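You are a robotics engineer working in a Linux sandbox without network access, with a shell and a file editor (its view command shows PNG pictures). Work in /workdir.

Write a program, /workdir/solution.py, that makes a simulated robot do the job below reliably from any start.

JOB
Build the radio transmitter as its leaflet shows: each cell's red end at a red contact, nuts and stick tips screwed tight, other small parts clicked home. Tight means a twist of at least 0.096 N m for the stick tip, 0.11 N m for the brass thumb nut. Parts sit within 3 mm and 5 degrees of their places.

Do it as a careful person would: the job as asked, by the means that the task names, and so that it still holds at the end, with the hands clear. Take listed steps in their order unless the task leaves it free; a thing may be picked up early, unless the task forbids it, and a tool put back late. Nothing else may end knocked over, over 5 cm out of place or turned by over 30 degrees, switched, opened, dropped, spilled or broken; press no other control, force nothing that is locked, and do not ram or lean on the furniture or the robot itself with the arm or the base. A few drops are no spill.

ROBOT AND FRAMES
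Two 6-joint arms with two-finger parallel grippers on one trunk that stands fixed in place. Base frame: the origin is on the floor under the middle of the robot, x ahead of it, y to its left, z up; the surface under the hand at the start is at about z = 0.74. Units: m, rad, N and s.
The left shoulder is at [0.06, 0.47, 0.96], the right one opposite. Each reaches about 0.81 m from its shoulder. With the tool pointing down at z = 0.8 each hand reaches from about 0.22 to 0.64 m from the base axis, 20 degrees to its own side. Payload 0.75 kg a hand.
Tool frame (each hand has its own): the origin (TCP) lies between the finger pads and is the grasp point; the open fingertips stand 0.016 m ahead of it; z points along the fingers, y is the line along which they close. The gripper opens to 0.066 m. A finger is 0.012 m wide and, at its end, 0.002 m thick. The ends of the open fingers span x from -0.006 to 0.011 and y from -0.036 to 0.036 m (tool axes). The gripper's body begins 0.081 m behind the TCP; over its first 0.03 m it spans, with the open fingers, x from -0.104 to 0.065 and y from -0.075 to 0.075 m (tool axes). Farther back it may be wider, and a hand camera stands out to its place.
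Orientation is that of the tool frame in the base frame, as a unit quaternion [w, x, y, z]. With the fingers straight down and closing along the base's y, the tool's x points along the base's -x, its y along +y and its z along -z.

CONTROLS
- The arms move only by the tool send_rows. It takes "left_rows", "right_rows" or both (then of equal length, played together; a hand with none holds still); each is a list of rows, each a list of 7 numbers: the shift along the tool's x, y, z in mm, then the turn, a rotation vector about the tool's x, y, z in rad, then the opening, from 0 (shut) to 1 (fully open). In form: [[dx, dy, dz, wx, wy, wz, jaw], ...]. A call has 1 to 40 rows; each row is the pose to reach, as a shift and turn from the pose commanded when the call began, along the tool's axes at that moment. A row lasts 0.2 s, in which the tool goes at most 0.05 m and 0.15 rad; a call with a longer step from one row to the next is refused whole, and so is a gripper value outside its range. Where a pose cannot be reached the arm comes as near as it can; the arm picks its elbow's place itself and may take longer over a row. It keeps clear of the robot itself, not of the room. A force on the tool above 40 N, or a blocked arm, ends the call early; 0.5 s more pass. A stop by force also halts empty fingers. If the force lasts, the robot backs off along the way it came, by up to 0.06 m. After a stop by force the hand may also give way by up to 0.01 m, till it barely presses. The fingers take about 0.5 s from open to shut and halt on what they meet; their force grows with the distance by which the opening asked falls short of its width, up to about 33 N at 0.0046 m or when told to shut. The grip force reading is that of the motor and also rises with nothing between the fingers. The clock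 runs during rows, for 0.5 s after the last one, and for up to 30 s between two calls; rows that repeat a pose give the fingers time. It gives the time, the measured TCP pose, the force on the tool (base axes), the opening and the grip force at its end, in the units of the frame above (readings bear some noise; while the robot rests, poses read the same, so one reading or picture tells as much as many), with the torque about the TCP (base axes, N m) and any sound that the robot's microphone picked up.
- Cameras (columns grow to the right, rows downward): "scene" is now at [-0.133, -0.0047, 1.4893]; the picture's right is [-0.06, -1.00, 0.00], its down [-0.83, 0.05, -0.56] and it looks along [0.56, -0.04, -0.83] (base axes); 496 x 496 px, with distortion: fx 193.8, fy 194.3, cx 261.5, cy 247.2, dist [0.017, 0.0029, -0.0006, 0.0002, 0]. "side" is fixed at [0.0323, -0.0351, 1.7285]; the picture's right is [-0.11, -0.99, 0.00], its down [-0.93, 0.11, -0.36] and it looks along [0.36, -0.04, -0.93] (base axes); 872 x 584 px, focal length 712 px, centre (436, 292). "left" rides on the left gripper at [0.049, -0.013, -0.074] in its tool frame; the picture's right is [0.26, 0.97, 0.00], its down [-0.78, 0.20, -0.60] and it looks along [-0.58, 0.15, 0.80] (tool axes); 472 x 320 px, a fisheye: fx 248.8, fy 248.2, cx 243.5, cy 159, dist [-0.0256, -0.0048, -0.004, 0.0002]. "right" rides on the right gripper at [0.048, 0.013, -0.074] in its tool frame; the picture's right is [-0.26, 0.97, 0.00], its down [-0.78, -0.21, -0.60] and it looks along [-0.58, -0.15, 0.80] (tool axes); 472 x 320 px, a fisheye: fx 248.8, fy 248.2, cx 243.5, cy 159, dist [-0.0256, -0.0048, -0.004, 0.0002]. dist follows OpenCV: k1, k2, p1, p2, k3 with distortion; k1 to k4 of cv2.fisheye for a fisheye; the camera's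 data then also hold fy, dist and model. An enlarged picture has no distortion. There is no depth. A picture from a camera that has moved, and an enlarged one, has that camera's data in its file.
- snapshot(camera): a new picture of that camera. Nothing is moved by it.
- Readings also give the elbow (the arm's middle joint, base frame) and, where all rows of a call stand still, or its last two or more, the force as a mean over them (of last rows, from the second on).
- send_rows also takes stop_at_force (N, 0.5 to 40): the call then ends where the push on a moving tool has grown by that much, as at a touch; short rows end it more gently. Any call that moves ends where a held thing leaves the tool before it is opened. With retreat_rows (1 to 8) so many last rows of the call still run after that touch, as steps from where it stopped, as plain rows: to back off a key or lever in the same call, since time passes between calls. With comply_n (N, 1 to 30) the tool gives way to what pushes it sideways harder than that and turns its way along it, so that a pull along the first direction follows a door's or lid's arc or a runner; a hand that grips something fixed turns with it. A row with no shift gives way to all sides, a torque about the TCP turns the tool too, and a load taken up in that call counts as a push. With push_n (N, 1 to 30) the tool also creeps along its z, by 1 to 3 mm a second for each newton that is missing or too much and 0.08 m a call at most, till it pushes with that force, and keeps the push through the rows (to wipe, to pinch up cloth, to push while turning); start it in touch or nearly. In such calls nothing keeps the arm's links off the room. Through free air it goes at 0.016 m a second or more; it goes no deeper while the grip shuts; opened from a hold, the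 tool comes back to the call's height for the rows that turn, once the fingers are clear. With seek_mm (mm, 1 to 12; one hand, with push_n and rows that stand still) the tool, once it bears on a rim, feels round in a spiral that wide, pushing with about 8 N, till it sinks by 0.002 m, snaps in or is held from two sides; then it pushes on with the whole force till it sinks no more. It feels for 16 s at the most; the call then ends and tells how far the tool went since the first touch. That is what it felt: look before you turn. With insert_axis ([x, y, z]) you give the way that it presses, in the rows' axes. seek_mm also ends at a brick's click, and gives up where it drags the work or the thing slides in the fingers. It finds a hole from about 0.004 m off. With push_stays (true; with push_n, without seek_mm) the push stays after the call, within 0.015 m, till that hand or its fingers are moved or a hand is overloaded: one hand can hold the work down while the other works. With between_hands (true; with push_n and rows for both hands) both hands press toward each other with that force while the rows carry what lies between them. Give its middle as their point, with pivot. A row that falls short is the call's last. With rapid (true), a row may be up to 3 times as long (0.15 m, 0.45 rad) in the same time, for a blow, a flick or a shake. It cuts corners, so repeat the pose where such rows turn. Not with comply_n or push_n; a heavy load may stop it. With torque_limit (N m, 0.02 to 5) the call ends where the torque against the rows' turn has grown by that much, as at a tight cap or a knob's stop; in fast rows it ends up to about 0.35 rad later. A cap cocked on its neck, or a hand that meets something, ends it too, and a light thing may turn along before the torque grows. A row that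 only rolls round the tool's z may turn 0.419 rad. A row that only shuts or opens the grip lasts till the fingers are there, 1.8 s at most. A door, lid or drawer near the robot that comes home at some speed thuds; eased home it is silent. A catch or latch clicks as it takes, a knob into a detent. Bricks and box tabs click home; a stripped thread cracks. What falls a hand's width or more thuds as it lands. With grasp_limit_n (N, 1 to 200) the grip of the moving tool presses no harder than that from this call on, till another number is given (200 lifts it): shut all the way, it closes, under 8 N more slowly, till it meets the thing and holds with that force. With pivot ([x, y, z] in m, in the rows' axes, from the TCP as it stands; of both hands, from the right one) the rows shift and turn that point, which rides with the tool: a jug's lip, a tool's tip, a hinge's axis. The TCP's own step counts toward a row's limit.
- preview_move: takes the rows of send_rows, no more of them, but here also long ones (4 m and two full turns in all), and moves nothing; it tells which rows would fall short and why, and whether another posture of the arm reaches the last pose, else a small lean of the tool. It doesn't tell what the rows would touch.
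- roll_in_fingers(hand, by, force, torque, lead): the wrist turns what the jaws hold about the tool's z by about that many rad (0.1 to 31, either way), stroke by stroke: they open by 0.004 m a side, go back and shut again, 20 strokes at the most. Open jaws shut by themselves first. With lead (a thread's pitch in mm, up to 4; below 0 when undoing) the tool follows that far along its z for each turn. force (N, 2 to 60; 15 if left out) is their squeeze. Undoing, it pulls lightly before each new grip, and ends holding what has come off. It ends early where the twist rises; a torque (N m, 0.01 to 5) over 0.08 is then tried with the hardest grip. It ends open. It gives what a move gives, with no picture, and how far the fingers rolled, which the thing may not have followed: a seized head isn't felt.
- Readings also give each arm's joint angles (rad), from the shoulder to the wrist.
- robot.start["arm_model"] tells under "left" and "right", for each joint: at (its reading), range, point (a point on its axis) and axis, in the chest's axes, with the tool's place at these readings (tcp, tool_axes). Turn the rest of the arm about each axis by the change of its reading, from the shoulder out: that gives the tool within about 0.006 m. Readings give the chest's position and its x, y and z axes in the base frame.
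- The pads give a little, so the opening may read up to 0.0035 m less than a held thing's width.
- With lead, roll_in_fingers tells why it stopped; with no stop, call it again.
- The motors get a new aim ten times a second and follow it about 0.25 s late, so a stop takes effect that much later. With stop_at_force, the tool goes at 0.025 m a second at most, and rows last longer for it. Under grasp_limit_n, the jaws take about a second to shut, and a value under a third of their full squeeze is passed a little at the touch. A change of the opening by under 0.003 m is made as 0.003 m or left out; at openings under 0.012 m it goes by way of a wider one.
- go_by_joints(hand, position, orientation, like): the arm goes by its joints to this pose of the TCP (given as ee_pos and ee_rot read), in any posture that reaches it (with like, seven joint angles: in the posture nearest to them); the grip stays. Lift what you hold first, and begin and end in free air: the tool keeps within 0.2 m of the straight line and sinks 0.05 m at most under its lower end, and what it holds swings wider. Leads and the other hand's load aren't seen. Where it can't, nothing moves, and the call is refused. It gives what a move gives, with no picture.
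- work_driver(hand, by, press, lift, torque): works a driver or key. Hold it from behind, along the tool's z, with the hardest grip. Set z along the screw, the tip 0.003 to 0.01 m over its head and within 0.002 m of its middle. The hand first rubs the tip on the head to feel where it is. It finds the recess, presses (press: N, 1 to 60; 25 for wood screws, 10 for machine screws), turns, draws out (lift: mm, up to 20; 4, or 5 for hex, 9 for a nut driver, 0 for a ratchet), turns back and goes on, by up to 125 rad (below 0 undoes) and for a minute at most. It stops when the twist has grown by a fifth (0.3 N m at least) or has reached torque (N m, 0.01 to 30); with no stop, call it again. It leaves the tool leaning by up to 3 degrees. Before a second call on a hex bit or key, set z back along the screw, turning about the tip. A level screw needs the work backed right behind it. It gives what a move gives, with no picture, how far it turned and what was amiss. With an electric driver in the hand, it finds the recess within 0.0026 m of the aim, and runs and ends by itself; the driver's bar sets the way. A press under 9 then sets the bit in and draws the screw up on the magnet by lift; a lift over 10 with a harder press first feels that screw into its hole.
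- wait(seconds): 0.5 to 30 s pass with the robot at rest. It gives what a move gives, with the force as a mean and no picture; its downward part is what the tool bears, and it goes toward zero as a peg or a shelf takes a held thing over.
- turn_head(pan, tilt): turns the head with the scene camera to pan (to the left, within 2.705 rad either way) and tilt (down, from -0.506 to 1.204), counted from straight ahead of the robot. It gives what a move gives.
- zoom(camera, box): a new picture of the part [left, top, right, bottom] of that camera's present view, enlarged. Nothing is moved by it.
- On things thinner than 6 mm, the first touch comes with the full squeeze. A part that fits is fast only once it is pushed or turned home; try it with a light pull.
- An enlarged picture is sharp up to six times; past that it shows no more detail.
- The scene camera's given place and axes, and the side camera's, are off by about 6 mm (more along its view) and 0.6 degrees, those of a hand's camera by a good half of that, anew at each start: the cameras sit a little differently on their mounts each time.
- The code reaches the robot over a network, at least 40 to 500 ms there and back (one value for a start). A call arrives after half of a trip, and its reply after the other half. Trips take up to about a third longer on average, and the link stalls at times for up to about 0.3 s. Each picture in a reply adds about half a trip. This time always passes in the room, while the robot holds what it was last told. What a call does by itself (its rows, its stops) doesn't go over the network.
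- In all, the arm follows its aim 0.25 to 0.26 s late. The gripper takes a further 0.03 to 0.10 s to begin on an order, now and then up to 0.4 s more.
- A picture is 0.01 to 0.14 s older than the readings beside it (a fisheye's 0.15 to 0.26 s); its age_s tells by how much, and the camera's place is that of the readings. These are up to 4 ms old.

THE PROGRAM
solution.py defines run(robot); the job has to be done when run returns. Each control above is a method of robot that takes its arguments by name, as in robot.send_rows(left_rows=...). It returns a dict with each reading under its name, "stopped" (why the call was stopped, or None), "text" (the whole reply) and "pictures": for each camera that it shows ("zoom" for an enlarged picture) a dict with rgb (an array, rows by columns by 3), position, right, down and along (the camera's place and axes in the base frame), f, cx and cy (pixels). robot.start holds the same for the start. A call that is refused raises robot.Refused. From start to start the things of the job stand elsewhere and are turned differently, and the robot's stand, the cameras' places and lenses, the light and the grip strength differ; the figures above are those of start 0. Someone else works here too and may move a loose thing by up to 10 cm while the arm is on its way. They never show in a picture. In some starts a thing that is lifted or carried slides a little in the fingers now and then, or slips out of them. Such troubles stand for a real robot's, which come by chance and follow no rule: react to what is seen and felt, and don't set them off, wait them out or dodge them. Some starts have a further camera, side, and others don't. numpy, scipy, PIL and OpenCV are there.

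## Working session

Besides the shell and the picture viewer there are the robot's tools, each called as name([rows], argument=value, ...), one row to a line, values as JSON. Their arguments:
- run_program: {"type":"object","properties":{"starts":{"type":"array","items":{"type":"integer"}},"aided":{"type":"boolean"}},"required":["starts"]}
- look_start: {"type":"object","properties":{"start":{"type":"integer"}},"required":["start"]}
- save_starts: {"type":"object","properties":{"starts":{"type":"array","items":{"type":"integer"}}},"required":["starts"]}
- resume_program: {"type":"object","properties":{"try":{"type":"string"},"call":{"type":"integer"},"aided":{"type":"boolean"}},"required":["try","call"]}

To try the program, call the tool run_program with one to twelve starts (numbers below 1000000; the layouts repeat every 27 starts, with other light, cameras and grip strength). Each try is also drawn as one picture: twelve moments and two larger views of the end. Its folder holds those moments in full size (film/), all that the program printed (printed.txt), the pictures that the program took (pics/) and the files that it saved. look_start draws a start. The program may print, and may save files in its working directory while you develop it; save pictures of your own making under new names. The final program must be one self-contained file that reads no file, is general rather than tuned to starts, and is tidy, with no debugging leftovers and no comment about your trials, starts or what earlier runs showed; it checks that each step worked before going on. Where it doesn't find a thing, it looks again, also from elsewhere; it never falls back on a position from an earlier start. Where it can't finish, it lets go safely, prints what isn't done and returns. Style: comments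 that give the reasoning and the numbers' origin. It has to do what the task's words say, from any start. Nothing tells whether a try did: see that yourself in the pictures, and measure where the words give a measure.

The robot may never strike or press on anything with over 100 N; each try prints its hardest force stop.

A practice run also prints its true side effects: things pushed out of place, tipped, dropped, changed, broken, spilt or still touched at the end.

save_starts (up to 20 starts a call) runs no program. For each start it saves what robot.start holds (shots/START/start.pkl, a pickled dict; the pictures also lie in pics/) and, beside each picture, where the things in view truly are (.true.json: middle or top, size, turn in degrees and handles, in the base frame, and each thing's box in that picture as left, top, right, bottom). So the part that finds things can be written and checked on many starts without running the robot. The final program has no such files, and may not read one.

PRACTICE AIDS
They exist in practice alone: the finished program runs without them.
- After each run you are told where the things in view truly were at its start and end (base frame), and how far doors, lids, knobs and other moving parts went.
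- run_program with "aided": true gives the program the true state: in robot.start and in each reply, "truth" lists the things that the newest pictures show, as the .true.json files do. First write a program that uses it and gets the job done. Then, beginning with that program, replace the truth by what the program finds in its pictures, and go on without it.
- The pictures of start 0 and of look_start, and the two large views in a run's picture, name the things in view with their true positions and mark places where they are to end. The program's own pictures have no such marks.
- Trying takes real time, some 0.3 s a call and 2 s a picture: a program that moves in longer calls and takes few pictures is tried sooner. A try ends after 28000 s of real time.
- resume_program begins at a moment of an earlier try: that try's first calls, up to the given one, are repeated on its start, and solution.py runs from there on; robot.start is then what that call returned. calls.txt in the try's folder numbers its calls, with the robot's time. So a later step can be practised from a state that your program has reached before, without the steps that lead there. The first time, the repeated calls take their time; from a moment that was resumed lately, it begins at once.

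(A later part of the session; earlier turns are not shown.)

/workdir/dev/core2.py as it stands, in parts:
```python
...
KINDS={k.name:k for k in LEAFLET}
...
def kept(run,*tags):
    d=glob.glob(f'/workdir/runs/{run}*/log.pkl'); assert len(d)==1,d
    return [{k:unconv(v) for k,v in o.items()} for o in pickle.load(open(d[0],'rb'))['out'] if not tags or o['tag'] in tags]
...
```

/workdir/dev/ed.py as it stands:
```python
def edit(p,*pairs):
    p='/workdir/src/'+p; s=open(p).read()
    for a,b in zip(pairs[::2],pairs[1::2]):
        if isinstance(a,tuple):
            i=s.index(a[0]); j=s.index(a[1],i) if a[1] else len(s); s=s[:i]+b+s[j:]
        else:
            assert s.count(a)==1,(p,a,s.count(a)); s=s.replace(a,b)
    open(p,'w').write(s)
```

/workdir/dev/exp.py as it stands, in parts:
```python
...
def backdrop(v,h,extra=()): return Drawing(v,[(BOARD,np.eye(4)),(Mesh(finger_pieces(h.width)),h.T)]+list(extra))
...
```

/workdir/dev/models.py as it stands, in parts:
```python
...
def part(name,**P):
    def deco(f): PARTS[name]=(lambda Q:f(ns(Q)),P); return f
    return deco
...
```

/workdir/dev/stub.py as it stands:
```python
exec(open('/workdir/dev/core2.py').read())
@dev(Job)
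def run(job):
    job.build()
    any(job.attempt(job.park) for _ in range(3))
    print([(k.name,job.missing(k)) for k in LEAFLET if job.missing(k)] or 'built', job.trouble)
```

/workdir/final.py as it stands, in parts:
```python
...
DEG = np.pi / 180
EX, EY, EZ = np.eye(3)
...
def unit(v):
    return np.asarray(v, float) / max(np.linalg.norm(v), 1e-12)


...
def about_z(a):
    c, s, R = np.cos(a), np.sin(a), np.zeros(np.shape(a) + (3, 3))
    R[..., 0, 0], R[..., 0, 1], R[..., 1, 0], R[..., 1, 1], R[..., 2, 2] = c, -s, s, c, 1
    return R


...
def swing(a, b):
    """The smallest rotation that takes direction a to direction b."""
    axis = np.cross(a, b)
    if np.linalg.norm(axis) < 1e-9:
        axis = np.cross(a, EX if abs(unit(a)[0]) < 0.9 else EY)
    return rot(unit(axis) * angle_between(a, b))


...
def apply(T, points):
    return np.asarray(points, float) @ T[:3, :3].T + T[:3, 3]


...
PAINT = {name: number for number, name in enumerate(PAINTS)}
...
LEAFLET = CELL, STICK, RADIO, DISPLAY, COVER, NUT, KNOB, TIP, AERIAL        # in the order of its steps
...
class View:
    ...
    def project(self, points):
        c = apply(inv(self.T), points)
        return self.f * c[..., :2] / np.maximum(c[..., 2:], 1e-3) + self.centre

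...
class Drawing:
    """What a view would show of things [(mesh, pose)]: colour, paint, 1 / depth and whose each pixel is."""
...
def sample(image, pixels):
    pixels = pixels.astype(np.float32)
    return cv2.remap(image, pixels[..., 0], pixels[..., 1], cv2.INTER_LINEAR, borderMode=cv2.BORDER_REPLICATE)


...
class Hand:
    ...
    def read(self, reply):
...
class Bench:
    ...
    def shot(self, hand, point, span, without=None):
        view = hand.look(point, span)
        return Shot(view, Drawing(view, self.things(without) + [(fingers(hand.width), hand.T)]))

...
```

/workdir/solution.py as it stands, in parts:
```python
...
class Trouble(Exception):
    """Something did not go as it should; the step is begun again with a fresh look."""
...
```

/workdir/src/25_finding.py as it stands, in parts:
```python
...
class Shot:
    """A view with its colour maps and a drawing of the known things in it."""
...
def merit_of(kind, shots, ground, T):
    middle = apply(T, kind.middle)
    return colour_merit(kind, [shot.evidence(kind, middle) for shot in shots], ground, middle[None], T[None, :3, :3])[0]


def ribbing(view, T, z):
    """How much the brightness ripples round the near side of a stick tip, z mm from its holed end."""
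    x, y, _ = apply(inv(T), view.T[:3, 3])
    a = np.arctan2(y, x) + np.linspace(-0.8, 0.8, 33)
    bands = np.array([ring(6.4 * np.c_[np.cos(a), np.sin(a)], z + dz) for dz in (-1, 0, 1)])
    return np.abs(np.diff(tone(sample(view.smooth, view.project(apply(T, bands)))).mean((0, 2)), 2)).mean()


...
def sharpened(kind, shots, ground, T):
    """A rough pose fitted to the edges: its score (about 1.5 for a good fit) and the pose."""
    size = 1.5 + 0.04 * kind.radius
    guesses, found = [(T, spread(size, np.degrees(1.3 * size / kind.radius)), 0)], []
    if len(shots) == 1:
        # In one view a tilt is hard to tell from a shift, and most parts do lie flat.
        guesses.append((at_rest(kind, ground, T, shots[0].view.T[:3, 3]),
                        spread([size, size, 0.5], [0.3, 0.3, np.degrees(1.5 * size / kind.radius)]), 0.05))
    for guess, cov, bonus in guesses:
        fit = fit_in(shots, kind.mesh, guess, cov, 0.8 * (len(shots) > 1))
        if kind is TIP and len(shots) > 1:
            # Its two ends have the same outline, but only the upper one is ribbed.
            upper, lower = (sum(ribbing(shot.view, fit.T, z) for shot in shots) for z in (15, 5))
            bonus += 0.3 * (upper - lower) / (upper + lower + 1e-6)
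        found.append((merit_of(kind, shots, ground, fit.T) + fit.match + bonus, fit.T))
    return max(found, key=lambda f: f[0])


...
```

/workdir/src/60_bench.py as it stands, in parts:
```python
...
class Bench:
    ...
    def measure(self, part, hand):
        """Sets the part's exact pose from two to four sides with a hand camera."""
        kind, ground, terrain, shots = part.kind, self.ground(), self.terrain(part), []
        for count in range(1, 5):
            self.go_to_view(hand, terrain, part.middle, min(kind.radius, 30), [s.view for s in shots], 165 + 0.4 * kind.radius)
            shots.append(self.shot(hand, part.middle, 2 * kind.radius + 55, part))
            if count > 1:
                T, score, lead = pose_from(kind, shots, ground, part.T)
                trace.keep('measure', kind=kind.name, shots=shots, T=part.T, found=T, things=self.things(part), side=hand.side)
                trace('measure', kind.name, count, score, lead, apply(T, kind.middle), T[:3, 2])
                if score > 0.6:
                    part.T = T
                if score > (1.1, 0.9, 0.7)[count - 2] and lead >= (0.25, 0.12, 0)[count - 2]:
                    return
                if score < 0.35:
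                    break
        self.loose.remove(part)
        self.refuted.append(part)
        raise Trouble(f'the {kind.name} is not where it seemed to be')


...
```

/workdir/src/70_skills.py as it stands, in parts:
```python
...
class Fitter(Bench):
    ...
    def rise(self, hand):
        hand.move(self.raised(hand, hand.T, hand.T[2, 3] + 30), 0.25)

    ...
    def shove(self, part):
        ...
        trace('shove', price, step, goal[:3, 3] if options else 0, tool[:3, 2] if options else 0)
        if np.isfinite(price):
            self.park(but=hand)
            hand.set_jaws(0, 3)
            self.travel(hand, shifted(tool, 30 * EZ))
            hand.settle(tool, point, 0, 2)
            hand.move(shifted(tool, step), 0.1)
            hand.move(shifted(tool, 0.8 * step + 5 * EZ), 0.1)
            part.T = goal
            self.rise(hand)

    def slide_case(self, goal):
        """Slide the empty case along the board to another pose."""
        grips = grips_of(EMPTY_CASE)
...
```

View /tmp/m.png

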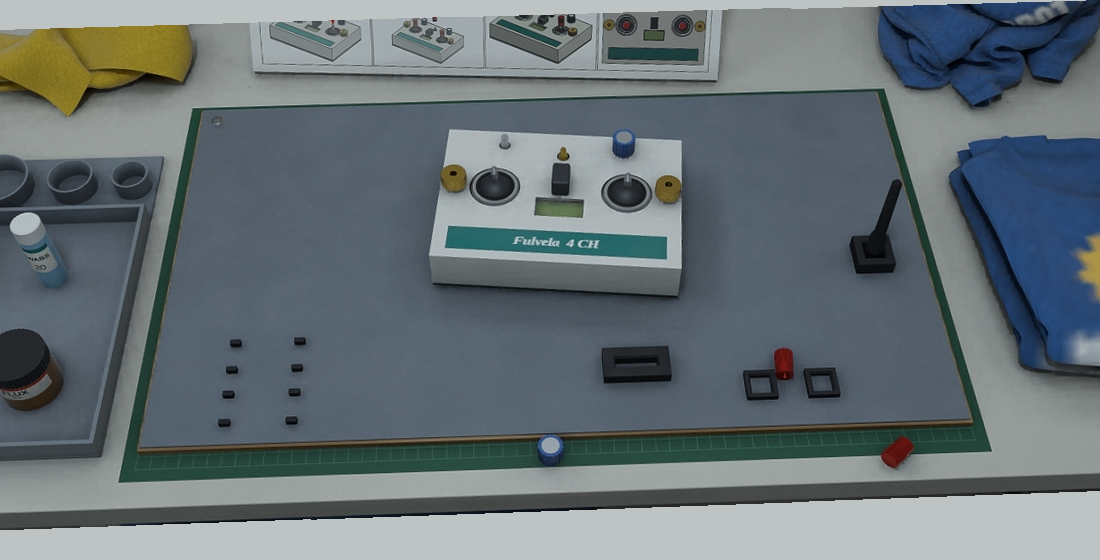

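```bash
cd /workdir && python3 - <<'E'
exec(open('dev/ed.py').read())
edit('25_finding.py','''def ribbing(view, T, z):''','''def spill(kind, shot, T):
    """The share of a ring round a part that has its colour as well. A twin beside it fills an eighth, a cloth far more."""
    middle = apply(T, kind.middle)
    across = swing(EZ, unit(middle - shot.view.T[:3, 3])) @ about_z(np.arange(0, 360, 10) * DEG) @ EX
    pixels = shot.view.project(middle + (kind.radius + np.arange(4, 21, 4))[:, None, None] * across)
    return sample((shot.maps[kind.colour] * (shot.backdrop.paint != PAINT[kind.colour])).astype(np.float32), pixels).mean()


def ribbing(view, T, z):''',
'''        found.append((merit_of(kind, shots''','''        if kind.colour != 'black':      # which shadows are, too
            bonus -= 4 * max(np.mean([spill(kind, shot, fit.T) for shot in shots]) - 0.12, 0)
        found.append((merit_of(kind, shots''')
E
cat > /tmp/i3.py <<'E'
exec(open('/workdir/dev/core2.py').read())
from collections import defaultdict
R=defaultdict(list)
for d in sorted(glob.glob('runs/04[57]_start*')):
    r=d.split('/')[-1]
    L=kept(r,'measure','overview')
    for o in L:
        if o['tag']=='measure':
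            k=KINDS[o['kind']]
            if k.colour=='black' or len(o['shots'])!=2: continue
            shots=[Shot(v,Drawing(v,o['things'])) for v in o['shots']]
            R['hand '+k.name].append(np.mean([spill(k,s,o['found']) for s in shots]))
    o=[o for o in L if o['tag']=='overview'][0]; s=Shot(o['view'],Drawing(o['view'],o['things'][:2]))
    for m,T in o['things'][2:]:
        k=next(k for k in LEAFLET if k.mesh is m)
        if k.colour!='black': R['head '+k.name].append(spill(k,s,T))
for k,v in sorted(R.items()): print(k,len(v),np.round(np.sort(v)[-3:],2))
E
python3 /tmp/i3.py; python3 /tmp/i2.py
```

```text
hand cell 38 [0.   0.01 0.01]
hand cover 13 [0.03 0.03 0.05]
hand display 20 [0.06 0.06 0.07]
hand radio module 28 [0.   0.   0.01]
hand stick tip 34 [0. 0. 0.]
hand thumb nut 30 [0.02 0.02 0.03]
hand trim knob 26 [0. 0. 0.]
head cell 24 [0.06 0.07 0.07]
head cover 12 [0.01 0.01 0.01]
head display 12 [0.05 0.06 0.06]
head radio module 12 [0.   0.   0.01]
head stick tip 24 [0. 0. 0.]
head thumb nut 24 [0.04 0.04 0.05]
head trim knob 24 [0. 0. 0.]
   0 from above 0.74
   0 board 0.83 700
   0 leaflet [182.  50.] -4.00 1.00
101
   0 stock trim knob [(1.72, [-169.0, -235.0, 7.0]), (-1.06, [204.0, -335.0, -1.0]), (1.07, [-211.0, 6.0, 3.0])]
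   0 stock trim knob [(1.49, [-211.0, 6.0, 0.0]), (-0.77, [209.0, -332.0, -1.0])]
```

```bash
cd /workdir && python3 - <<'E'
exec(open('dev/ed.py').read())
edit('25_finding.py','''    return sample((shot.maps[kind.colour] * (shot.backdrop.paint != PAINT[kind.colour])).astype(np.float32), pixels).mean()
''','''    coloured = (shot.maps[kind.colour] > 0.6) & (shot.backdrop.paint != PAINT[kind.colour])
    return sample(coloured.astype(np.float32), pixels).mean()
''')
edit('60_bench.py','''        self.loose.remove(part)
        self.refuted.append(part)
        raise Trouble(f'the {kind.name} is not where it seemed to be')
''','''        self.refute(part)
        raise Trouble(f'the {kind.name} is not where it seemed to be')

    def refute(self, part):
        """Strike a part off the list; the next look then favours other places for it."""
        self.loose.remove(part)
        self.refuted.append(part)
''')
edit('70_skills.py','''            part.T = goal
            self.rise(hand)
''','''            part.T = goal
            self.rise(hand)
        else:
            self.refute(part)
''')
E
python3 /tmp/i2.py | tail -2; cp dev/stub.py solution.py
```

```text
   0 stock trim knob [(1.72, [-169.0, -235.0, 7.0]), (-1.06, [204.0, -335.0, -1.0]), (1.07, [-211.0, 6.0, 3.0])]
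   0 stock trim knob [(1.49, [-211.0, 6.0, 0.0]), (-0.78, [209.0, -332.0, -1.0])]
```

run_program(starts=[236,218,219,240,242,251,259,233])

```text
start 236: the program ran to its end; ended at 3905 s after 2423 calls; force stops 0; side effects: none; picture: runs/050_start236/film.png
truly, at the start (base frame, m): stick unit middle [0.457, -0.177, 0.776], turned -160.0 degrees; stick unit middle [0.641, -0.274, 0.773], turned 91.0 degrees; transmitter cover middle [0.51, 0.185, 0.773], turned 0.0 degrees; lithium cell middle [0.315, 0.195, 0.757], turned -90.0 degrees; stick tip middle [0.335, -0.189, 0.755], turned 81.0 degrees; trim knob middle [0.316, -0.255, 0.756], turned -9.0 degrees; brass thumb nut middle [0.365, -0.282, 0.754], turned 115.0 degrees; lithium cell middle [0.341, 0.107, 0.757], turned 93.0 degrees; stick tip middle [0.264, -0.26, 0.746], turned 40.0 degrees; trim knob middle [0.275, -0.015, 0.751], turned -137.0 degrees; brass thumb nut middle [0.47, -0.258, 0.754], turned -108.0 degrees; display module middle [0.286, -0.106, 0.757], turned -120.0 degrees; radio module middle [0.527, -0.166, 0.76], turned 129.0 degrees; transmitter aerial middle [0.435, -0.275, 0.794], turned -90.0 degrees; grey project board middle [0.455, -0.02, 0.75], turned -90.0 degrees; transmitter case middle [0.485, -0.02, 0.773], turned -90.0 degrees
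truly, at the end (base frame, m): stick unit middle [0.469, -0.076, 0.782], turned -2.0 degrees; stick unit middle [0.472, 0.028, 0.782], turned -2.0 degrees; transmitter cover middle [0.464, -0.023, 0.779], turned -91.0 degrees; lithium cell middle [0.42, -0.064, 0.766], turned -91.0 degrees; stick tip middle [0.472, 0.028, 0.814], turned -3.0 degrees; trim knob middle [0.515, -0.073, 0.797], turned -128.0 degrees; brass thumb nut middle [0.469, -0.108, 0.794], turned -177.0 degrees; lithium cell middle [0.421, 0.018, 0.766], turned -91.0 degrees; stick tip middle [0.469, -0.076, 0.814], turned -60.0 degrees; trim knob middle [0.516, 0.023, 0.797], turned -27.0 degrees; brass thumb nut middle [0.472, 0.06, 0.794], turned 142.0 degrees; display module middle [0.453, -0.024, 0.773], turned 89.0 degrees; radio module middle [0.507, -0.025, 0.776], turned -91.0 degrees; transmitter aerial middle [0.507, -0.025, 0.835], turned -132.0 degrees; dusting brush middle [0.34, 0.465, 0.783], turned -90.0 degrees; alcohol bottle middle [0.445, 0.47, 0.788], turned -90.0 degrees
built None
calls 2423 real 2273 s

start 218: the program ran to its end; ended at 3903 s after 2275 calls; force stops 0; side effects: none; picture: runs/050_start218/film.png
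truly, at the start (base frame, m): stick unit middle [0.489, -0.251, 0.776], turned -31.0 degrees; stick unit middle [0.636, -0.289, 0.774], turned 9.0 degrees; transmitter cover middle [0.51, 0.185, 0.773], turned 0.0 degrees; lithium cell middle [0.307, 0.139, 0.757], turned -27.0 degrees; stick tip middle [0.322, -0.14, 0.754], turned 161.0 degrees; trim knob middle [0.36, -0.231, 0.756], turned 113.0 degrees; brass thumb nut middle [0.276, -0.233, 0.748], turned 134.0 degrees; lithium cell middle [0.392, 0.249, 0.757], turned 117.0 degrees; stick tip middle [0.32, -0.215, 0.758], turned -90.0 degrees; trim knob middle [0.363, 0.11, 0.756], turned -80.0 degrees; brass thumb nut middle [0.385, -0.274, 0.754], turned 8.0 degrees; display module middle [0.275, -0.09, 0.749], turned 72.0 degrees; radio module middle [0.523, -0.181, 0.76], turned -85.0 degrees; transmitter aerial middle [0.435, -0.275, 0.794], turned -90.0 degrees; grey project board middle [0.455, -0.02, 0.75], turned -90.0 degrees; transmitter case middle [0.485, -0.02, 0.773], turned -90.0 degrees
truly, at the end (base frame, m): stick unit middle [0.476, -0.087, 0.782], turned -93.0 degrees; stick unit middle [0.481, 0.017, 0.782], turned -94.0 degrees; transmitter cover middle [0.472, -0.035, 0.779], turned -92.0 degrees; lithium cell middle [0.43, 0.008, 0.766], turned -93.0 degrees; stick tip middle [0.481, 0.017, 0.814], turned -158.0 degrees; trim knob middle [0.521, -0.085, 0.797], turned 18.0 degrees; brass thumb nut middle [0.482, 0.049, 0.794], turned -124.0 degrees; lithium cell middle [0.427, -0.074, 0.766], turned -92.0 degrees; stick tip middle [0.476, -0.087, 0.814], turned 7.0 degrees; trim knob middle [0.525, 0.011, 0.797], turned -26.0 degrees; brass thumb nut middle [0.475, -0.119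, 0.794], turned 57.0 degrees; display module middle [0.46, -0.034, 0.773], turned -92.0 degrees; radio module middle [0.514, -0.037, 0.776], turned -93.0 degrees; transmitter aerial middle [0.514, -0.037, 0.835], turned -139.0 degrees; dusting brush middle [0.34, 0.465, 0.783], turned -90.0 degrees; flux jar middle [0.345, 0.365, 0.765], turned -90.0 degrees
built the right arm was stopped: stopped in row 4 (right hand): the held thing left the tool; the commanded pose is now the measured one
calls 2275 real 2311 s

start 219: the program ran to its end; ended at 2817 s after 1616 calls; force stops 0; side effects: none; picture: runs/050_start219/film.png
truly, at the start (base frame, m): stick unit middle [0.68, -0.185, 0.776], turned -85.0 degrees; stick unit middle [0.68, -0.267, 0.776], turned -94.0 degrees; transmitter cover middle [0.61, 0.185, 0.773], turned 0.0 degrees; lithium cell middle [0.412, 0.129, 0.757], turned 81.0 degrees; stick tip middle [0.398, -0.124, 0.755], turned -110.0 degrees; trim knob middle [0.399, -0.174, 0.756], turned -180.0 degrees; brass thumb nut middle [0.433, -0.293, 0.754], turned -91.0 degrees; lithium cell middle [0.428, 0.254, 0.757], turned 124.0 degrees; stick tip middle [0.452, -0.195, 0.755], turned 155.0 degrees; trim knob middle [0.631, -0.247, 0.756], turned -15.0 degrees; brass thumb nut middle [0.48, -0.304, 0.754], turned 93.0 degrees; display module middle [0.463, 0.124, 0.757], turned -112.0 degrees; radio module middle [0.543, -0.342, 0.761], turned 175.0 degrees; transmitter aerial middle [0.535, -0.275, 0.794], turned -90.0 degrees; grey project board middle [0.555, -0.02, 0.75], turned -90.0 degrees; transmitter case middle [0.585, -0.02, 0.773], turned -90.0 degrees
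truly, at the end (base frame, m): stick unit middle [0.409, 0.161, 0.785], turned -173.0 degrees; stick unit middle [0.421, 0.058, 0.782], turned 7.0 degrees; transmitter cover middle [0.608, 0.208, 0.773], turned -10.0 degrees; lithium cell middle [0.47, 0.075, 0.768], turned 96.0 degrees; stick tip middle [0.399, -0.125, 0.754], turned -43.0 degrees; trim knob middle [0.399, -0.174, 0.756], turned -180.0 degrees; brass thumb nut middle [0.433, -0.293, 0.754], turned -91.0 degrees; lithium cell middle [0.46, 0.157, 0.77], turned 97.0 degrees; stick tip middle [0.453, -0.194, 0.754], turned 68.0 degrees; trim knob middle [0.631, -0.247, 0.756], turned -15.0 degrees; brass thumb nut middle [0.48, -0.304, 0.754], turned 93.0 degrees; display module middle [0.435, 0.095, 0.785], turned -131.0 degrees; radio module middle [0.379, 0.106, 0.776], turned 96.0 degrees; transmitter aerial middle [0.535, -0.275, 0.794], turned -90.0 degrees; dusting brush middle [0.44, 0.465, 0.783], turned -90.0 degrees; flux jar middle [0.445, 0.365, 0.765], turned -90.0 degrees
[('display', 1), ('cover', 1), ('thumb nut', 2), ('trim knob', 2), ('stick tip', 2), ('aerial', 1)] the display is not where it seemed to be
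calls 1616 real 1465 s

start 240: the program ran to its end; ended at 3977 s after 2619 calls; force stops 0; side effects: none; picture: runs/050_start240/film.png
truly, at the start (base frame, m): stick unit middle [0.608, -0.206, 0.776], turned 98.0 degrees; stick unit middle [0.67, -0.34, 0.776], turned 46.0 degrees; transmitter cover middle [0.56, 0.135, 0.773], turned 0.0 degrees; lithium cell middle [0.338, 0.107, 0.757], turned 92.0 degrees; stick tip middle [0.376, -0.192, 0.755], turned 85.0 degrees; trim knob middle [0.52, -0.358, 0.756], turned 105.0 degrees; brass thumb nut middle [0.36, -0.299, 0.754], turned -54.0 degrees; lithium cell middle [0.393, 0.072, 0.757], turned -23.0 degrees; stick tip middle [0.37, -0.265, 0.758], turned -90.0 degrees; trim knob middle [0.553, -0.285, 0.756], turned 24.0 degrees; brass thumb nut middle [0.433, -0.348, 0.754], turned -133.0 degrees; display module middle [0.453, -0.266, 0.757], turned 175.0 degrees; radio module middle [0.39, -0.019, 0.76], turned 144.0 degrees; transmitter aerial middle [0.485, -0.325, 0.794], turned -90.0 degrees; grey project board middle [0.505, -0.07, 0.75], turned -90.0 degrees; transmitter case middle [0.535, -0.07, 0.773], turned -90.0 degrees
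truly, at the end (base frame, m): stick unit middle [0.517, -0.112, 0.782], turned -175.0 degrees; stick unit middle [0.506, -0.009, 0.782], turned 95.0 degrees; transmitter cover middle [0.505, -0.061, 0.779], turned -84.0 degrees; lithium cell middle [0.466, -0.107, 0.766], turned -84.0 degrees; stick tip middle [0.506, -0.009, 0.814], turned 176.0 degrees; trim knob middle [0.551, -0.008, 0.797], turned 44.0 degrees; brass thumb nut middle [0.503, 0.023, 0.794], turned 56.0 degrees; lithium cell middle [0.457, -0.025, 0.766], turned -84.0 degrees; stick tip middle [0.517, -0.112, 0.814], turned 157.0 degrees; trim knob middle [0.561, -0.104, 0.797], turned -60.0 degrees; brass thumb nut middle [0.52, -0.144, 0.794], turned -49.0 degrees; display module middle [0.494, -0.062, 0.774], turned -84.0 degrees; radio module middle [0.547, -0.057, 0.776], turned -84.0 degrees; transmitter aerial middle [0.547, -0.057, 0.835], turned 2.0 degrees; dusting brush middle [0.39, 0.415, 0.783], turned -90.0 degrees; alcohol bottle middle [0.495, 0.42, 0.788], turned -90.0 degrees
built the right arm was stopped: stopped in row 5 (right hand): the held thing left the tool; the commanded pose is now the measured one
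calls 2619 real 2368 s

start 242: the program ran to its end; ended at 4454 s after 2637 calls; force stops 0; side effects: none; picture: runs/050_start242/film.png
truly, at the start (base frame, m): stick unit middle [0.506, -0.258, 0.776], turned 81.0 degrees; stick unit middle [0.636, -0.345, 0.775], turned -73.0 degrees; transmitter cover middle [0.498, 0.136, 0.773], turned 89.0 degrees; lithium cell middle [0.296, 0.02, 0.757], turned -88.0 degrees; stick tip middle [0.278, -0.24, 0.751], turned 154.0 degrees; trim knob middle [0.302, -0.147, 0.756], turned -102.0 degrees; brass thumb nut middle [0.294, -0.295, 0.754], turned 8.0 degrees; lithium cell middle [0.36, 0.145, 0.757], turned 90.0 degrees; stick tip middle [0.32, -0.265, 0.758], turned -90.0 degrees; trim knob middle [0.266, -0.1, 0.748], turned 91.0 degrees; brass thumb nut middle [0.403, -0.322, 0.754], turned -114.0 degrees; display module middle [0.311, -0.202, 0.757], turned 9.0 degrees; radio module middle [0.483, -0.325, 0.76], turned -31.0 degrees; transmitter aerial middle [0.435, -0.325, 0.794], turned -90.0 degrees; grey project board middle [0.455, -0.07, 0.75], turned -90.0 degrees; transmitter case middle [0.485, -0.07, 0.773], turned -90.0 degrees
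truly, at the end (base frame, m): stick unit middle [0.45, -0.106, 0.782], turned -89.0 degrees; stick unit middle [0.448, -0.002, 0.782], turned -180.0 degrees; transmitter cover middle [0.443, -0.054, 0.779], turned -88.0 degrees; lithium cell middle [0.4, -0.097, 0.767], turned -88.0 degrees; stick tip middle [0.448, -0.002, 0.814], turned 159.0 degrees; trim knob middle [0.495, -0.101, 0.797], turned -100.0 degrees; brass thumb nut middle [0.451, -0.138, 0.794], turned 56.0 degrees; lithium cell middle [0.398, -0.015, 0.766], turned -88.0 degrees; stick tip middle [0.45, -0.106, 0.814], turned -50.0 degrees; trim knob middle [0.493, -0.005, 0.797], turned -104.0 degrees; brass thumb nut middle [0.447, 0.03, 0.794], turned -34.0 degrees; display module middle [0.431, -0.055, 0.774], turned -89.0 degrees; radio module middle [0.485, -0.053, 0.776], turned -88.0 degrees; transmitter aerial middle [0.485, -0.053, 0.835], turned -169.0 degrees; dusting brush middle [0.34, 0.415, 0.783], turned -90.0 degrees; alcohol bottle middle [0.445, 0.42, 0.788], turned -90.0 degrees
built the left arm was stopped: stopped in row 5 (left hand): the held thing left the tool; the commanded pose is now the measured one
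calls 2637 real 2485 s

start 251: the program ran to its end; ended at 3680 s after 2374 calls; force stops 0; side effects: none; picture: runs/050_start251/film.png
truly, at the start (base frame, m): stick unit middle [0.596, -0.115, 0.776], turned 168.0 degrees; stick unit middle [0.607, -0.294, 0.776], turned -76.0 degrees; transmitter cover middle [0.51, 0.185, 0.773], turned 0.0 degrees; lithium cell middle [0.316, 0.219, 0.757], turned 96.0 degrees; stick tip middle [0.308, -0.135, 0.755], turned 114.0 degrees; trim knob middle [0.548, -0.269, 0.756], turned -33.0 degrees; brass thumb nut middle [0.396, -0.295, 0.754], turned -127.0 degrees; lithium cell middle [0.365, 0.104, 0.757], turned -145.0 degrees; stick tip middle [0.365, -0.183, 0.755], turned -138.0 degrees; trim knob middle [0.329, 0.021, 0.756], turned 121.0 degrees; brass thumb nut middle [0.442, -0.236, 0.754], turned 27.0 degrees; display module middle [0.437, -0.183, 0.757], turned -160.0 degrees; radio module middle [0.5, -0.273, 0.76], turned 111.0 degrees; transmitter aerial middle [0.435, -0.275, 0.794], turned -90.0 degrees; grey project board middle [0.455, -0.02, 0.75], turned -90.0 degrees; transmitter case middle [0.485, -0.02, 0.773], turned -90.0 degrees
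truly, at the end (base frame, m): stick unit middle [0.478, -0.071, 0.782], turned -179.0 degrees; stick unit middle [0.475, 0.033, 0.782], turned -89.0 degrees; transmitter cover middle [0.47, -0.018, 0.779], turned -88.0 degrees; lithium cell middle [0.428, -0.061, 0.766], turned -88.0 degrees; stick tip middle [0.475, 0.033, 0.814], turned -153.0 degrees; trim knob middle [0.523, -0.065, 0.797], turned -91.0 degrees; brass thumb nut middle [0.474, 0.065, 0.794], turned -57.0 degrees; lithium cell middle [0.425, 0.021, 0.766], turned -89.0 degrees; stick tip middle [0.478, -0.071, 0.814], turned 138.0 degrees; trim knob middle [0.52, 0.031, 0.797], turned 75.0 degrees; brass thumb nut middle [0.479, -0.103, 0.794], turned 139.0 degrees; display module middle [0.458, -0.019, 0.774], turned 92.0 degrees; radio module middle [0.512, -0.018, 0.776], turned 92.0 degrees; transmitter aerial middle [0.512, -0.018, 0.835], turned -7.0 degrees; dusting brush middle [0.34, 0.465, 0.783], turned -90.0 degrees; flux jar middle [0.345, 0.365, 0.765], turned -90.0 degrees
built the right arm was stopped: stopped in row 4 (right hand): the held thing left the tool; the commanded pose is now the measured one
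calls 2374 real 2226 s

start 259: the program ran to its end; ended at 4367 s after 2415 calls; force stops 0; side effects: none; picture: runs/050_start259/film.png
truly, at the start (base frame, m): stick unit middle [0.594, -0.152, 0.776], turned -118.0 degrees; stick unit middle [0.551, -0.259, 0.776], turned -103.0 degrees; transmitter cover middle [0.51, 0.185, 0.773], turned 0.0 degrees; lithium cell middle [0.33, 0.268, 0.757], turned 170.0 degrees; stick tip middle [0.295, -0.111, 0.755], turned -138.0 degrees; trim knob middle [0.365, -0.199, 0.756], turned -178.0 degrees; brass thumb nut middle [0.276, -0.301, 0.748], turned 153.0 degrees; lithium cell middle [0.362, 0.12, 0.757], turned 60.0 degrees; stick tip middle [0.298, -0.142, 0.755], turned -22.0 degrees; trim knob middle [0.468, -0.263, 0.756], turned 128.0 degrees; brass thumb nut middle [0.431, -0.213, 0.754], turned 145.0 degrees; display module middle [0.587, -0.022, 0.757], turned -14.0 degrees; radio module middle [0.347, -0.298, 0.76], turned -169.0 degrees; transmitter aerial middle [0.435, -0.275, 0.794], turned -90.0 degrees; grey project board middle [0.455, -0.02, 0.75], turned -90.0 degrees; transmitter case middle [0.485, -0.02, 0.773], turned -90.0 degrees
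truly, at the end (base frame, m): stick unit middle [0.471, -0.077, 0.782], turned -98.0 degrees; stick unit middle [0.484, 0.026, 0.782], turned 82.0 degrees; transmitter cover middle [0.471, -0.024, 0.779], turned -97.0 degrees; lithium cell middle [0.423, -0.059, 0.767], turned -97.0 degrees; stick tip middle [0.484, 0.026, 0.814], turned -153.0 degrees; trim knob middle [0.528, 0.017, 0.797], turned -85.0 degrees; brass thumb nut middle [0.488, 0.058, 0.794], turned -49.0 degrees; lithium cell middle [0.433, 0.022, 0.766], turned -98.0 degrees; stick tip middle [0.471, -0.077, 0.814], turned 174.0 degrees; trim knob middle [0.516, -0.078, 0.797], turned -71.0 degrees; brass thumb nut middle [0.467, -0.108, 0.794], turned 106.0 degrees; display module middle [0.46, -0.023, 0.773], turned -97.0 degrees; radio module middle [0.513, -0.03, 0.776], turned -97.0 degrees; transmitter aerial middle [0.513, -0.03, 0.835], turned -9.0 degrees; dusting brush middle [0.34, 0.465, 0.783], turned -90.0 degrees; flux jar middle [0.345, 0.365, 0.765], turned -90.0 degrees
Doubtful: the cell seems 2.3 mm and 1 degrees off, though it is fast.
built None
calls 2415 real 2429 s

start 233: the program ran to its end; ended at 4339 s after 2328 calls; force stops 0; side effects: none; picture: runs/050_start233/film.png
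truly, at the start (base frame, m): stick unit middle [0.551, -0.201, 0.776], turned 123.0 degrees; stick unit middle [0.595, -0.109, 0.776], turned -70.0 degrees; transmitter cover middle [0.51, 0.185, 0.773], turned 0.0 degrees; lithium cell middle [0.266, 0.282, 0.749], turned 28.0 degrees; stick tip middle [0.293, -0.106, 0.754], turned 122.0 degrees; trim knob middle [0.32, 0.036, 0.756], turned -158.0 degrees; brass thumb nut middle [0.294, -0.301, 0.754], turned -141.0 degrees; lithium cell middle [0.347, 0.138, 0.757], turned -5.0 degrees; stick tip middle [0.326, -0.243, 0.754], turned 47.0 degrees; trim knob middle [0.476, -0.167, 0.756], turned 86.0 degrees; brass thumb nut middle [0.396, -0.281, 0.754], turned 59.0 degrees; display module middle [0.507, -0.296, 0.757], turned -43.0 degrees; radio module middle [0.367, -0.154, 0.76], turned -169.0 degrees; transmitter aerial middle [0.435, -0.275, 0.794], turned -90.0 degrees; folded club t-shirt middle [0.43, -0.468, 0.771], turned -89.0 degrees; folded club t-shirt middle [0.438, -0.463, 0.75], turned -91.0 degrees
truly, at the end (base frame, m): stick unit middle [0.478, -0.089, 0.782], turned -90.0 degrees; stick unit middle [0.477, 0.015, 0.782], turned 0.0 degrees; transmitter cover middle [0.472, -0.037, 0.779], turned -89.0 degrees; lithium cell middle [0.428, -0.079, 0.766], turned -89.0 degrees; stick tip middle [0.478, -0.089, 0.814], turned 167.0 degrees; trim knob middle [0.522, 0.012, 0.797], turned -88.0 degrees; brass thumb nut middle [0.479, -0.121, 0.794], turned -37.0 degrees; lithium cell middle [0.427, 0.003, 0.766], turned -90.0 degrees; stick tip middle [0.477, 0.015, 0.814], turned -39.0 degrees; trim knob middle [0.524, -0.084, 0.797], turned 50.0 degrees; brass thumb nut middle [0.477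, 0.047, 0.794], turned -160.0 degrees; display module middle [0.46, -0.037, 0.774], turned -90.0 degrees; radio module middle [0.514, -0.036, 0.776], turned 90.0 degrees; transmitter aerial middle [0.514, -0.036, 0.835], turned -7.0 degrees; dusting brush middle [0.34, 0.465, 0.783], turned -90.0 degrees; alcohol bottle middle [0.445, 0.47, 0.788], turned -90.0 degrees
built the right arm was stopped: out of reach
calls 2328 real 2418 s
```

```bash
cd /workdir && grep -nE "state|!!|>>|overview case|case places|examined|release" runs/050_start219/trace.txt | cut -c1-210 | sed -n 1,75p
```

```text
3:  12 overview case 0.83 [ 0.33 -0.05  0.    0.   -0.    0.  ]
4: 113 overview case 0.82 [ 0.34 -0.04  0.    0.   -0.    0.  ]
5: 116 overview case 0.83 [ 0.33 -0.05  0.01  0.   -0.    0.  ]
6: 116 case places inf [3.5 inf inf 2.8 2.4 3.  3.1 2.2]
10: 139 overview case 0.84 [ 0.29 -0.25  0.02  0.   -0.    0.  ]
11: 139 == state cell 287s
19: 162 release 0.82 True [-84.98  61.71  17.6 ] [ 0.11 -0.99  0.  ] [ 0.06 -0.48 -0.87]
34: 187    >> heard: snap
38: 201 examined cell 0.82 345 [-0.16  0.35  0.42 -2.48 -0.27 -0.44]
39: 207 overview case 0.78 [ 0.35 -0.22  0.01  0.   -0.   -0.  ]
40: 207 == state cell 355s
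48: 228 release 3.17 False [-143.85  102.97    9.  ] [-0.5  -0.87  0.  ] [-0. -0. -1.]
57: 267 release 0.97 True [-77.04 -18.14  17.6 ] [ 0.11 -0.99  0.  ] [-0.04  0.4  -0.92]
71: 288    >> heard: snap
75: 300 examined cell 0.81 342 [-0.46  0.06 -0.1  -0.88 -0.09  0.06]
76: 307 overview case 0.78 [ 0.03 -0.46  0.02  0.   -0.    0.  ]
77: 307 == state stick unit 441s
85: 332 release 2.39 True [-23.64 -57.39   5.5 ] [0. 0. 1.] [-0.06  0.57 -0.82]
100: 368 examined stick unit 0.76 783 [ 0.23  0.15  0.49 -0.23  0.2  -0.41]
101: 375 overview case 0.79 [ 0.33 -0.01  0.02 -0.   -0.    0.  ]
102: 375 == state stick unit 514s
110: 395 release 3.92 False [-160.   75.    0.] [0. 0. 1.] [ 0.42  0.24 -0.87]
119: 436 release 1.92 True [-33.51  46.21   5.5 ] [0. 0. 1.] [ 0.06 -0.57 -0.82]
133: 473 examined stick unit 0.79 774 [-0.06  0.08  0.5   0.05  0.18  0.61]
134: 480 overview case 0.77 [ 0.7   0.08  0.03  0.   -0.   -0.  ]
135: 480 == state radio module 590s
145: 511 release 4.62 False [ -50. -170.    0.] [0. 0. 1.] [ 0.15 -0.25 -0.96]
154: 548 release 1.81 True [ 7.07 -2.21  5.5 ] [0. 0. 1.] [ 0.36  0.43 -0.83]
169: 573    >> heard: snap
173: 591 examined radio module 0.83 393 [-0.04 -0.22  0.3   0.23 -0.01 -0.3 ]
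174: 598 overview case 0.76 [ 0.39  0.2   0.02  0.   -0.    0.  ]
175: 598 == state display 734s
183: 624 release 5.02 False [-155.  125.    0.] [0. 0. 1.] [ 0.02 -0.01 -1.  ]
192: 658 release 3.23 True [-46.71  -7.59  15.4 ] [0. 0. 1.] [-0.06  0.61 -0.79]
194: 663 release 5.07 False [ -55. -170.    0.] [0. 0. 1.] [ 0.55 -0.33 -0.77]
203: 702 release 3.38 True [-46.71  -7.59  15.4 ] [0. 0. 1.] [-0.05  0.5  -0.86]
205: 708 release 4.81 False [ -55. -170.    0.] [0. 0. 1.] [ 0.39 -0.23 -0.89]
207: 714 release 2.29 True [-46.71  -7.59  15.4 ] [0. 0. 1.] [-0.05  0.57 -0.82]
225: 751 examined display 0.58 1099 [ 0.8  -1.19  3.85 -7.95 -2.53  2.78]
244: 794 examined display 0.74 851 [  0.59  -2.85   3.8  -13.5   -2.01   0.73]
251: 821 release 5.12 False [ -55. -170.    0.] [0. 0. 1.] [ 0.57 -0.34 -0.75]
260: 857 release 2.63 True [-46.71  -7.59  15.4 ] [0. 0. 1.] [-0.06  0.55 -0.84]
264: 866 !! TROUBLE Trouble the case is not where it was @ seat:226 < carry:152 < fit_one:210 < attempt:16
266: 887 overview case 0.78 [-1.59 -1.36 -0.02  0.   -0.   -0.17]
267: 887 == state display 938s
275: 910 release 1.20 True [-48.93  -7.33  15.4 ] [0. 0. 1.] [ 0.04  0.55 -0.83]
277: 916 release 1.55 True [-48.93  -7.33  15.4 ] [0. 0. 1.] [ 0.04  0.49 -0.87]
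296: 960 examined display 0.31 1018 [ 2.55  0.36  2.67 -1.79  2.17 -1.78]
297: 960 !! TROUBLE Trouble the display is not in its seat @ finish:167 < fit_one:211 < attempt:16
298: 969 overview case 0.75 [ 0.87  0.18  0.01 -0.   -0.    0.  ]
299: 969 == state display 996s
302: 986 !! TROUBLE Trouble the display is not where it seemed to be @ measure:288 < carry:132 < fit_one:210 < attempt:16
303: 995 overview case 0.74 [ 0.87  0.2   0.01 -0.   -0.    0.  ]
304: 995 == state display 1013s
307:1055 !! TROUBLE Trouble the display is not where it seemed to be @ measure:288 < carry:132 < fit_one:210 < attempt:16
308:1064 overview case 0.74 [ 0.9   0.18  0.01  0.   -0.    0.  ]
309:1064 == state display 1061s
310:1174 !! TROUBLE Trouble no display is to be seen @ search:269 < fit_one:197 < attempt:16
311:1183 overview case 0.76 [ 0.86  0.18  0.01 -0.   -0.    0.  ]
312:1183 == state display 1131s
315:1201 !! TROUBLE Trouble the display is not where it seemed to be @ measure:288 < carry:132 < fit_one:210 < attempt:16
316:1209 overview case 0.72 [ 0.87  0.19  0.02 -0.   -0.    0.  ]
317:1209 == state display 1152s
318:1317 !! TROUBLE Trouble no display is to be seen @ search:269 < fit_one:197 < attempt:16
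319:1325 overview case 0.75 [ 0.88  0.19  0.02 -0.   -0.    0.  ]
320:1325 == state display 1226s
323:1342 !! TROUBLE Trouble the display is not where it seemed to be @ measure:288 < carry:132 < fit_one:210 < attempt:16
324:1351 overview case 0.75 [ 0.88  0.18  0.01 -0.   -0.    0.  ]
325:1351 == state display 1243s
335:1415 release 11.36 False [-155.  115.   19.] [ 0.  0. -1.] [ 0.    0.71 -0.71]
337:1421 !! TROUBLE Trouble the display does not show in the fingers as it should @ look_at_hold:116 < carry:147 < fit_one:210 < attempt:16
338:1424    >> stopped in row 6 (right hand): the arm was blocked; the commanded pose is now the measured one
339:1424 !! TROUBLE Trouble the right arm was stopped: stopped in row 6 (right hand): the arm was blocked; the commanded pose is now the measured one @ play:186 < follow:207 < move:211 < travel:79
341:1439 overview case 0.41 [-142.48  135.25   -0.01    0.     -0.      0.05]
342:1439 == state display 1326s
```

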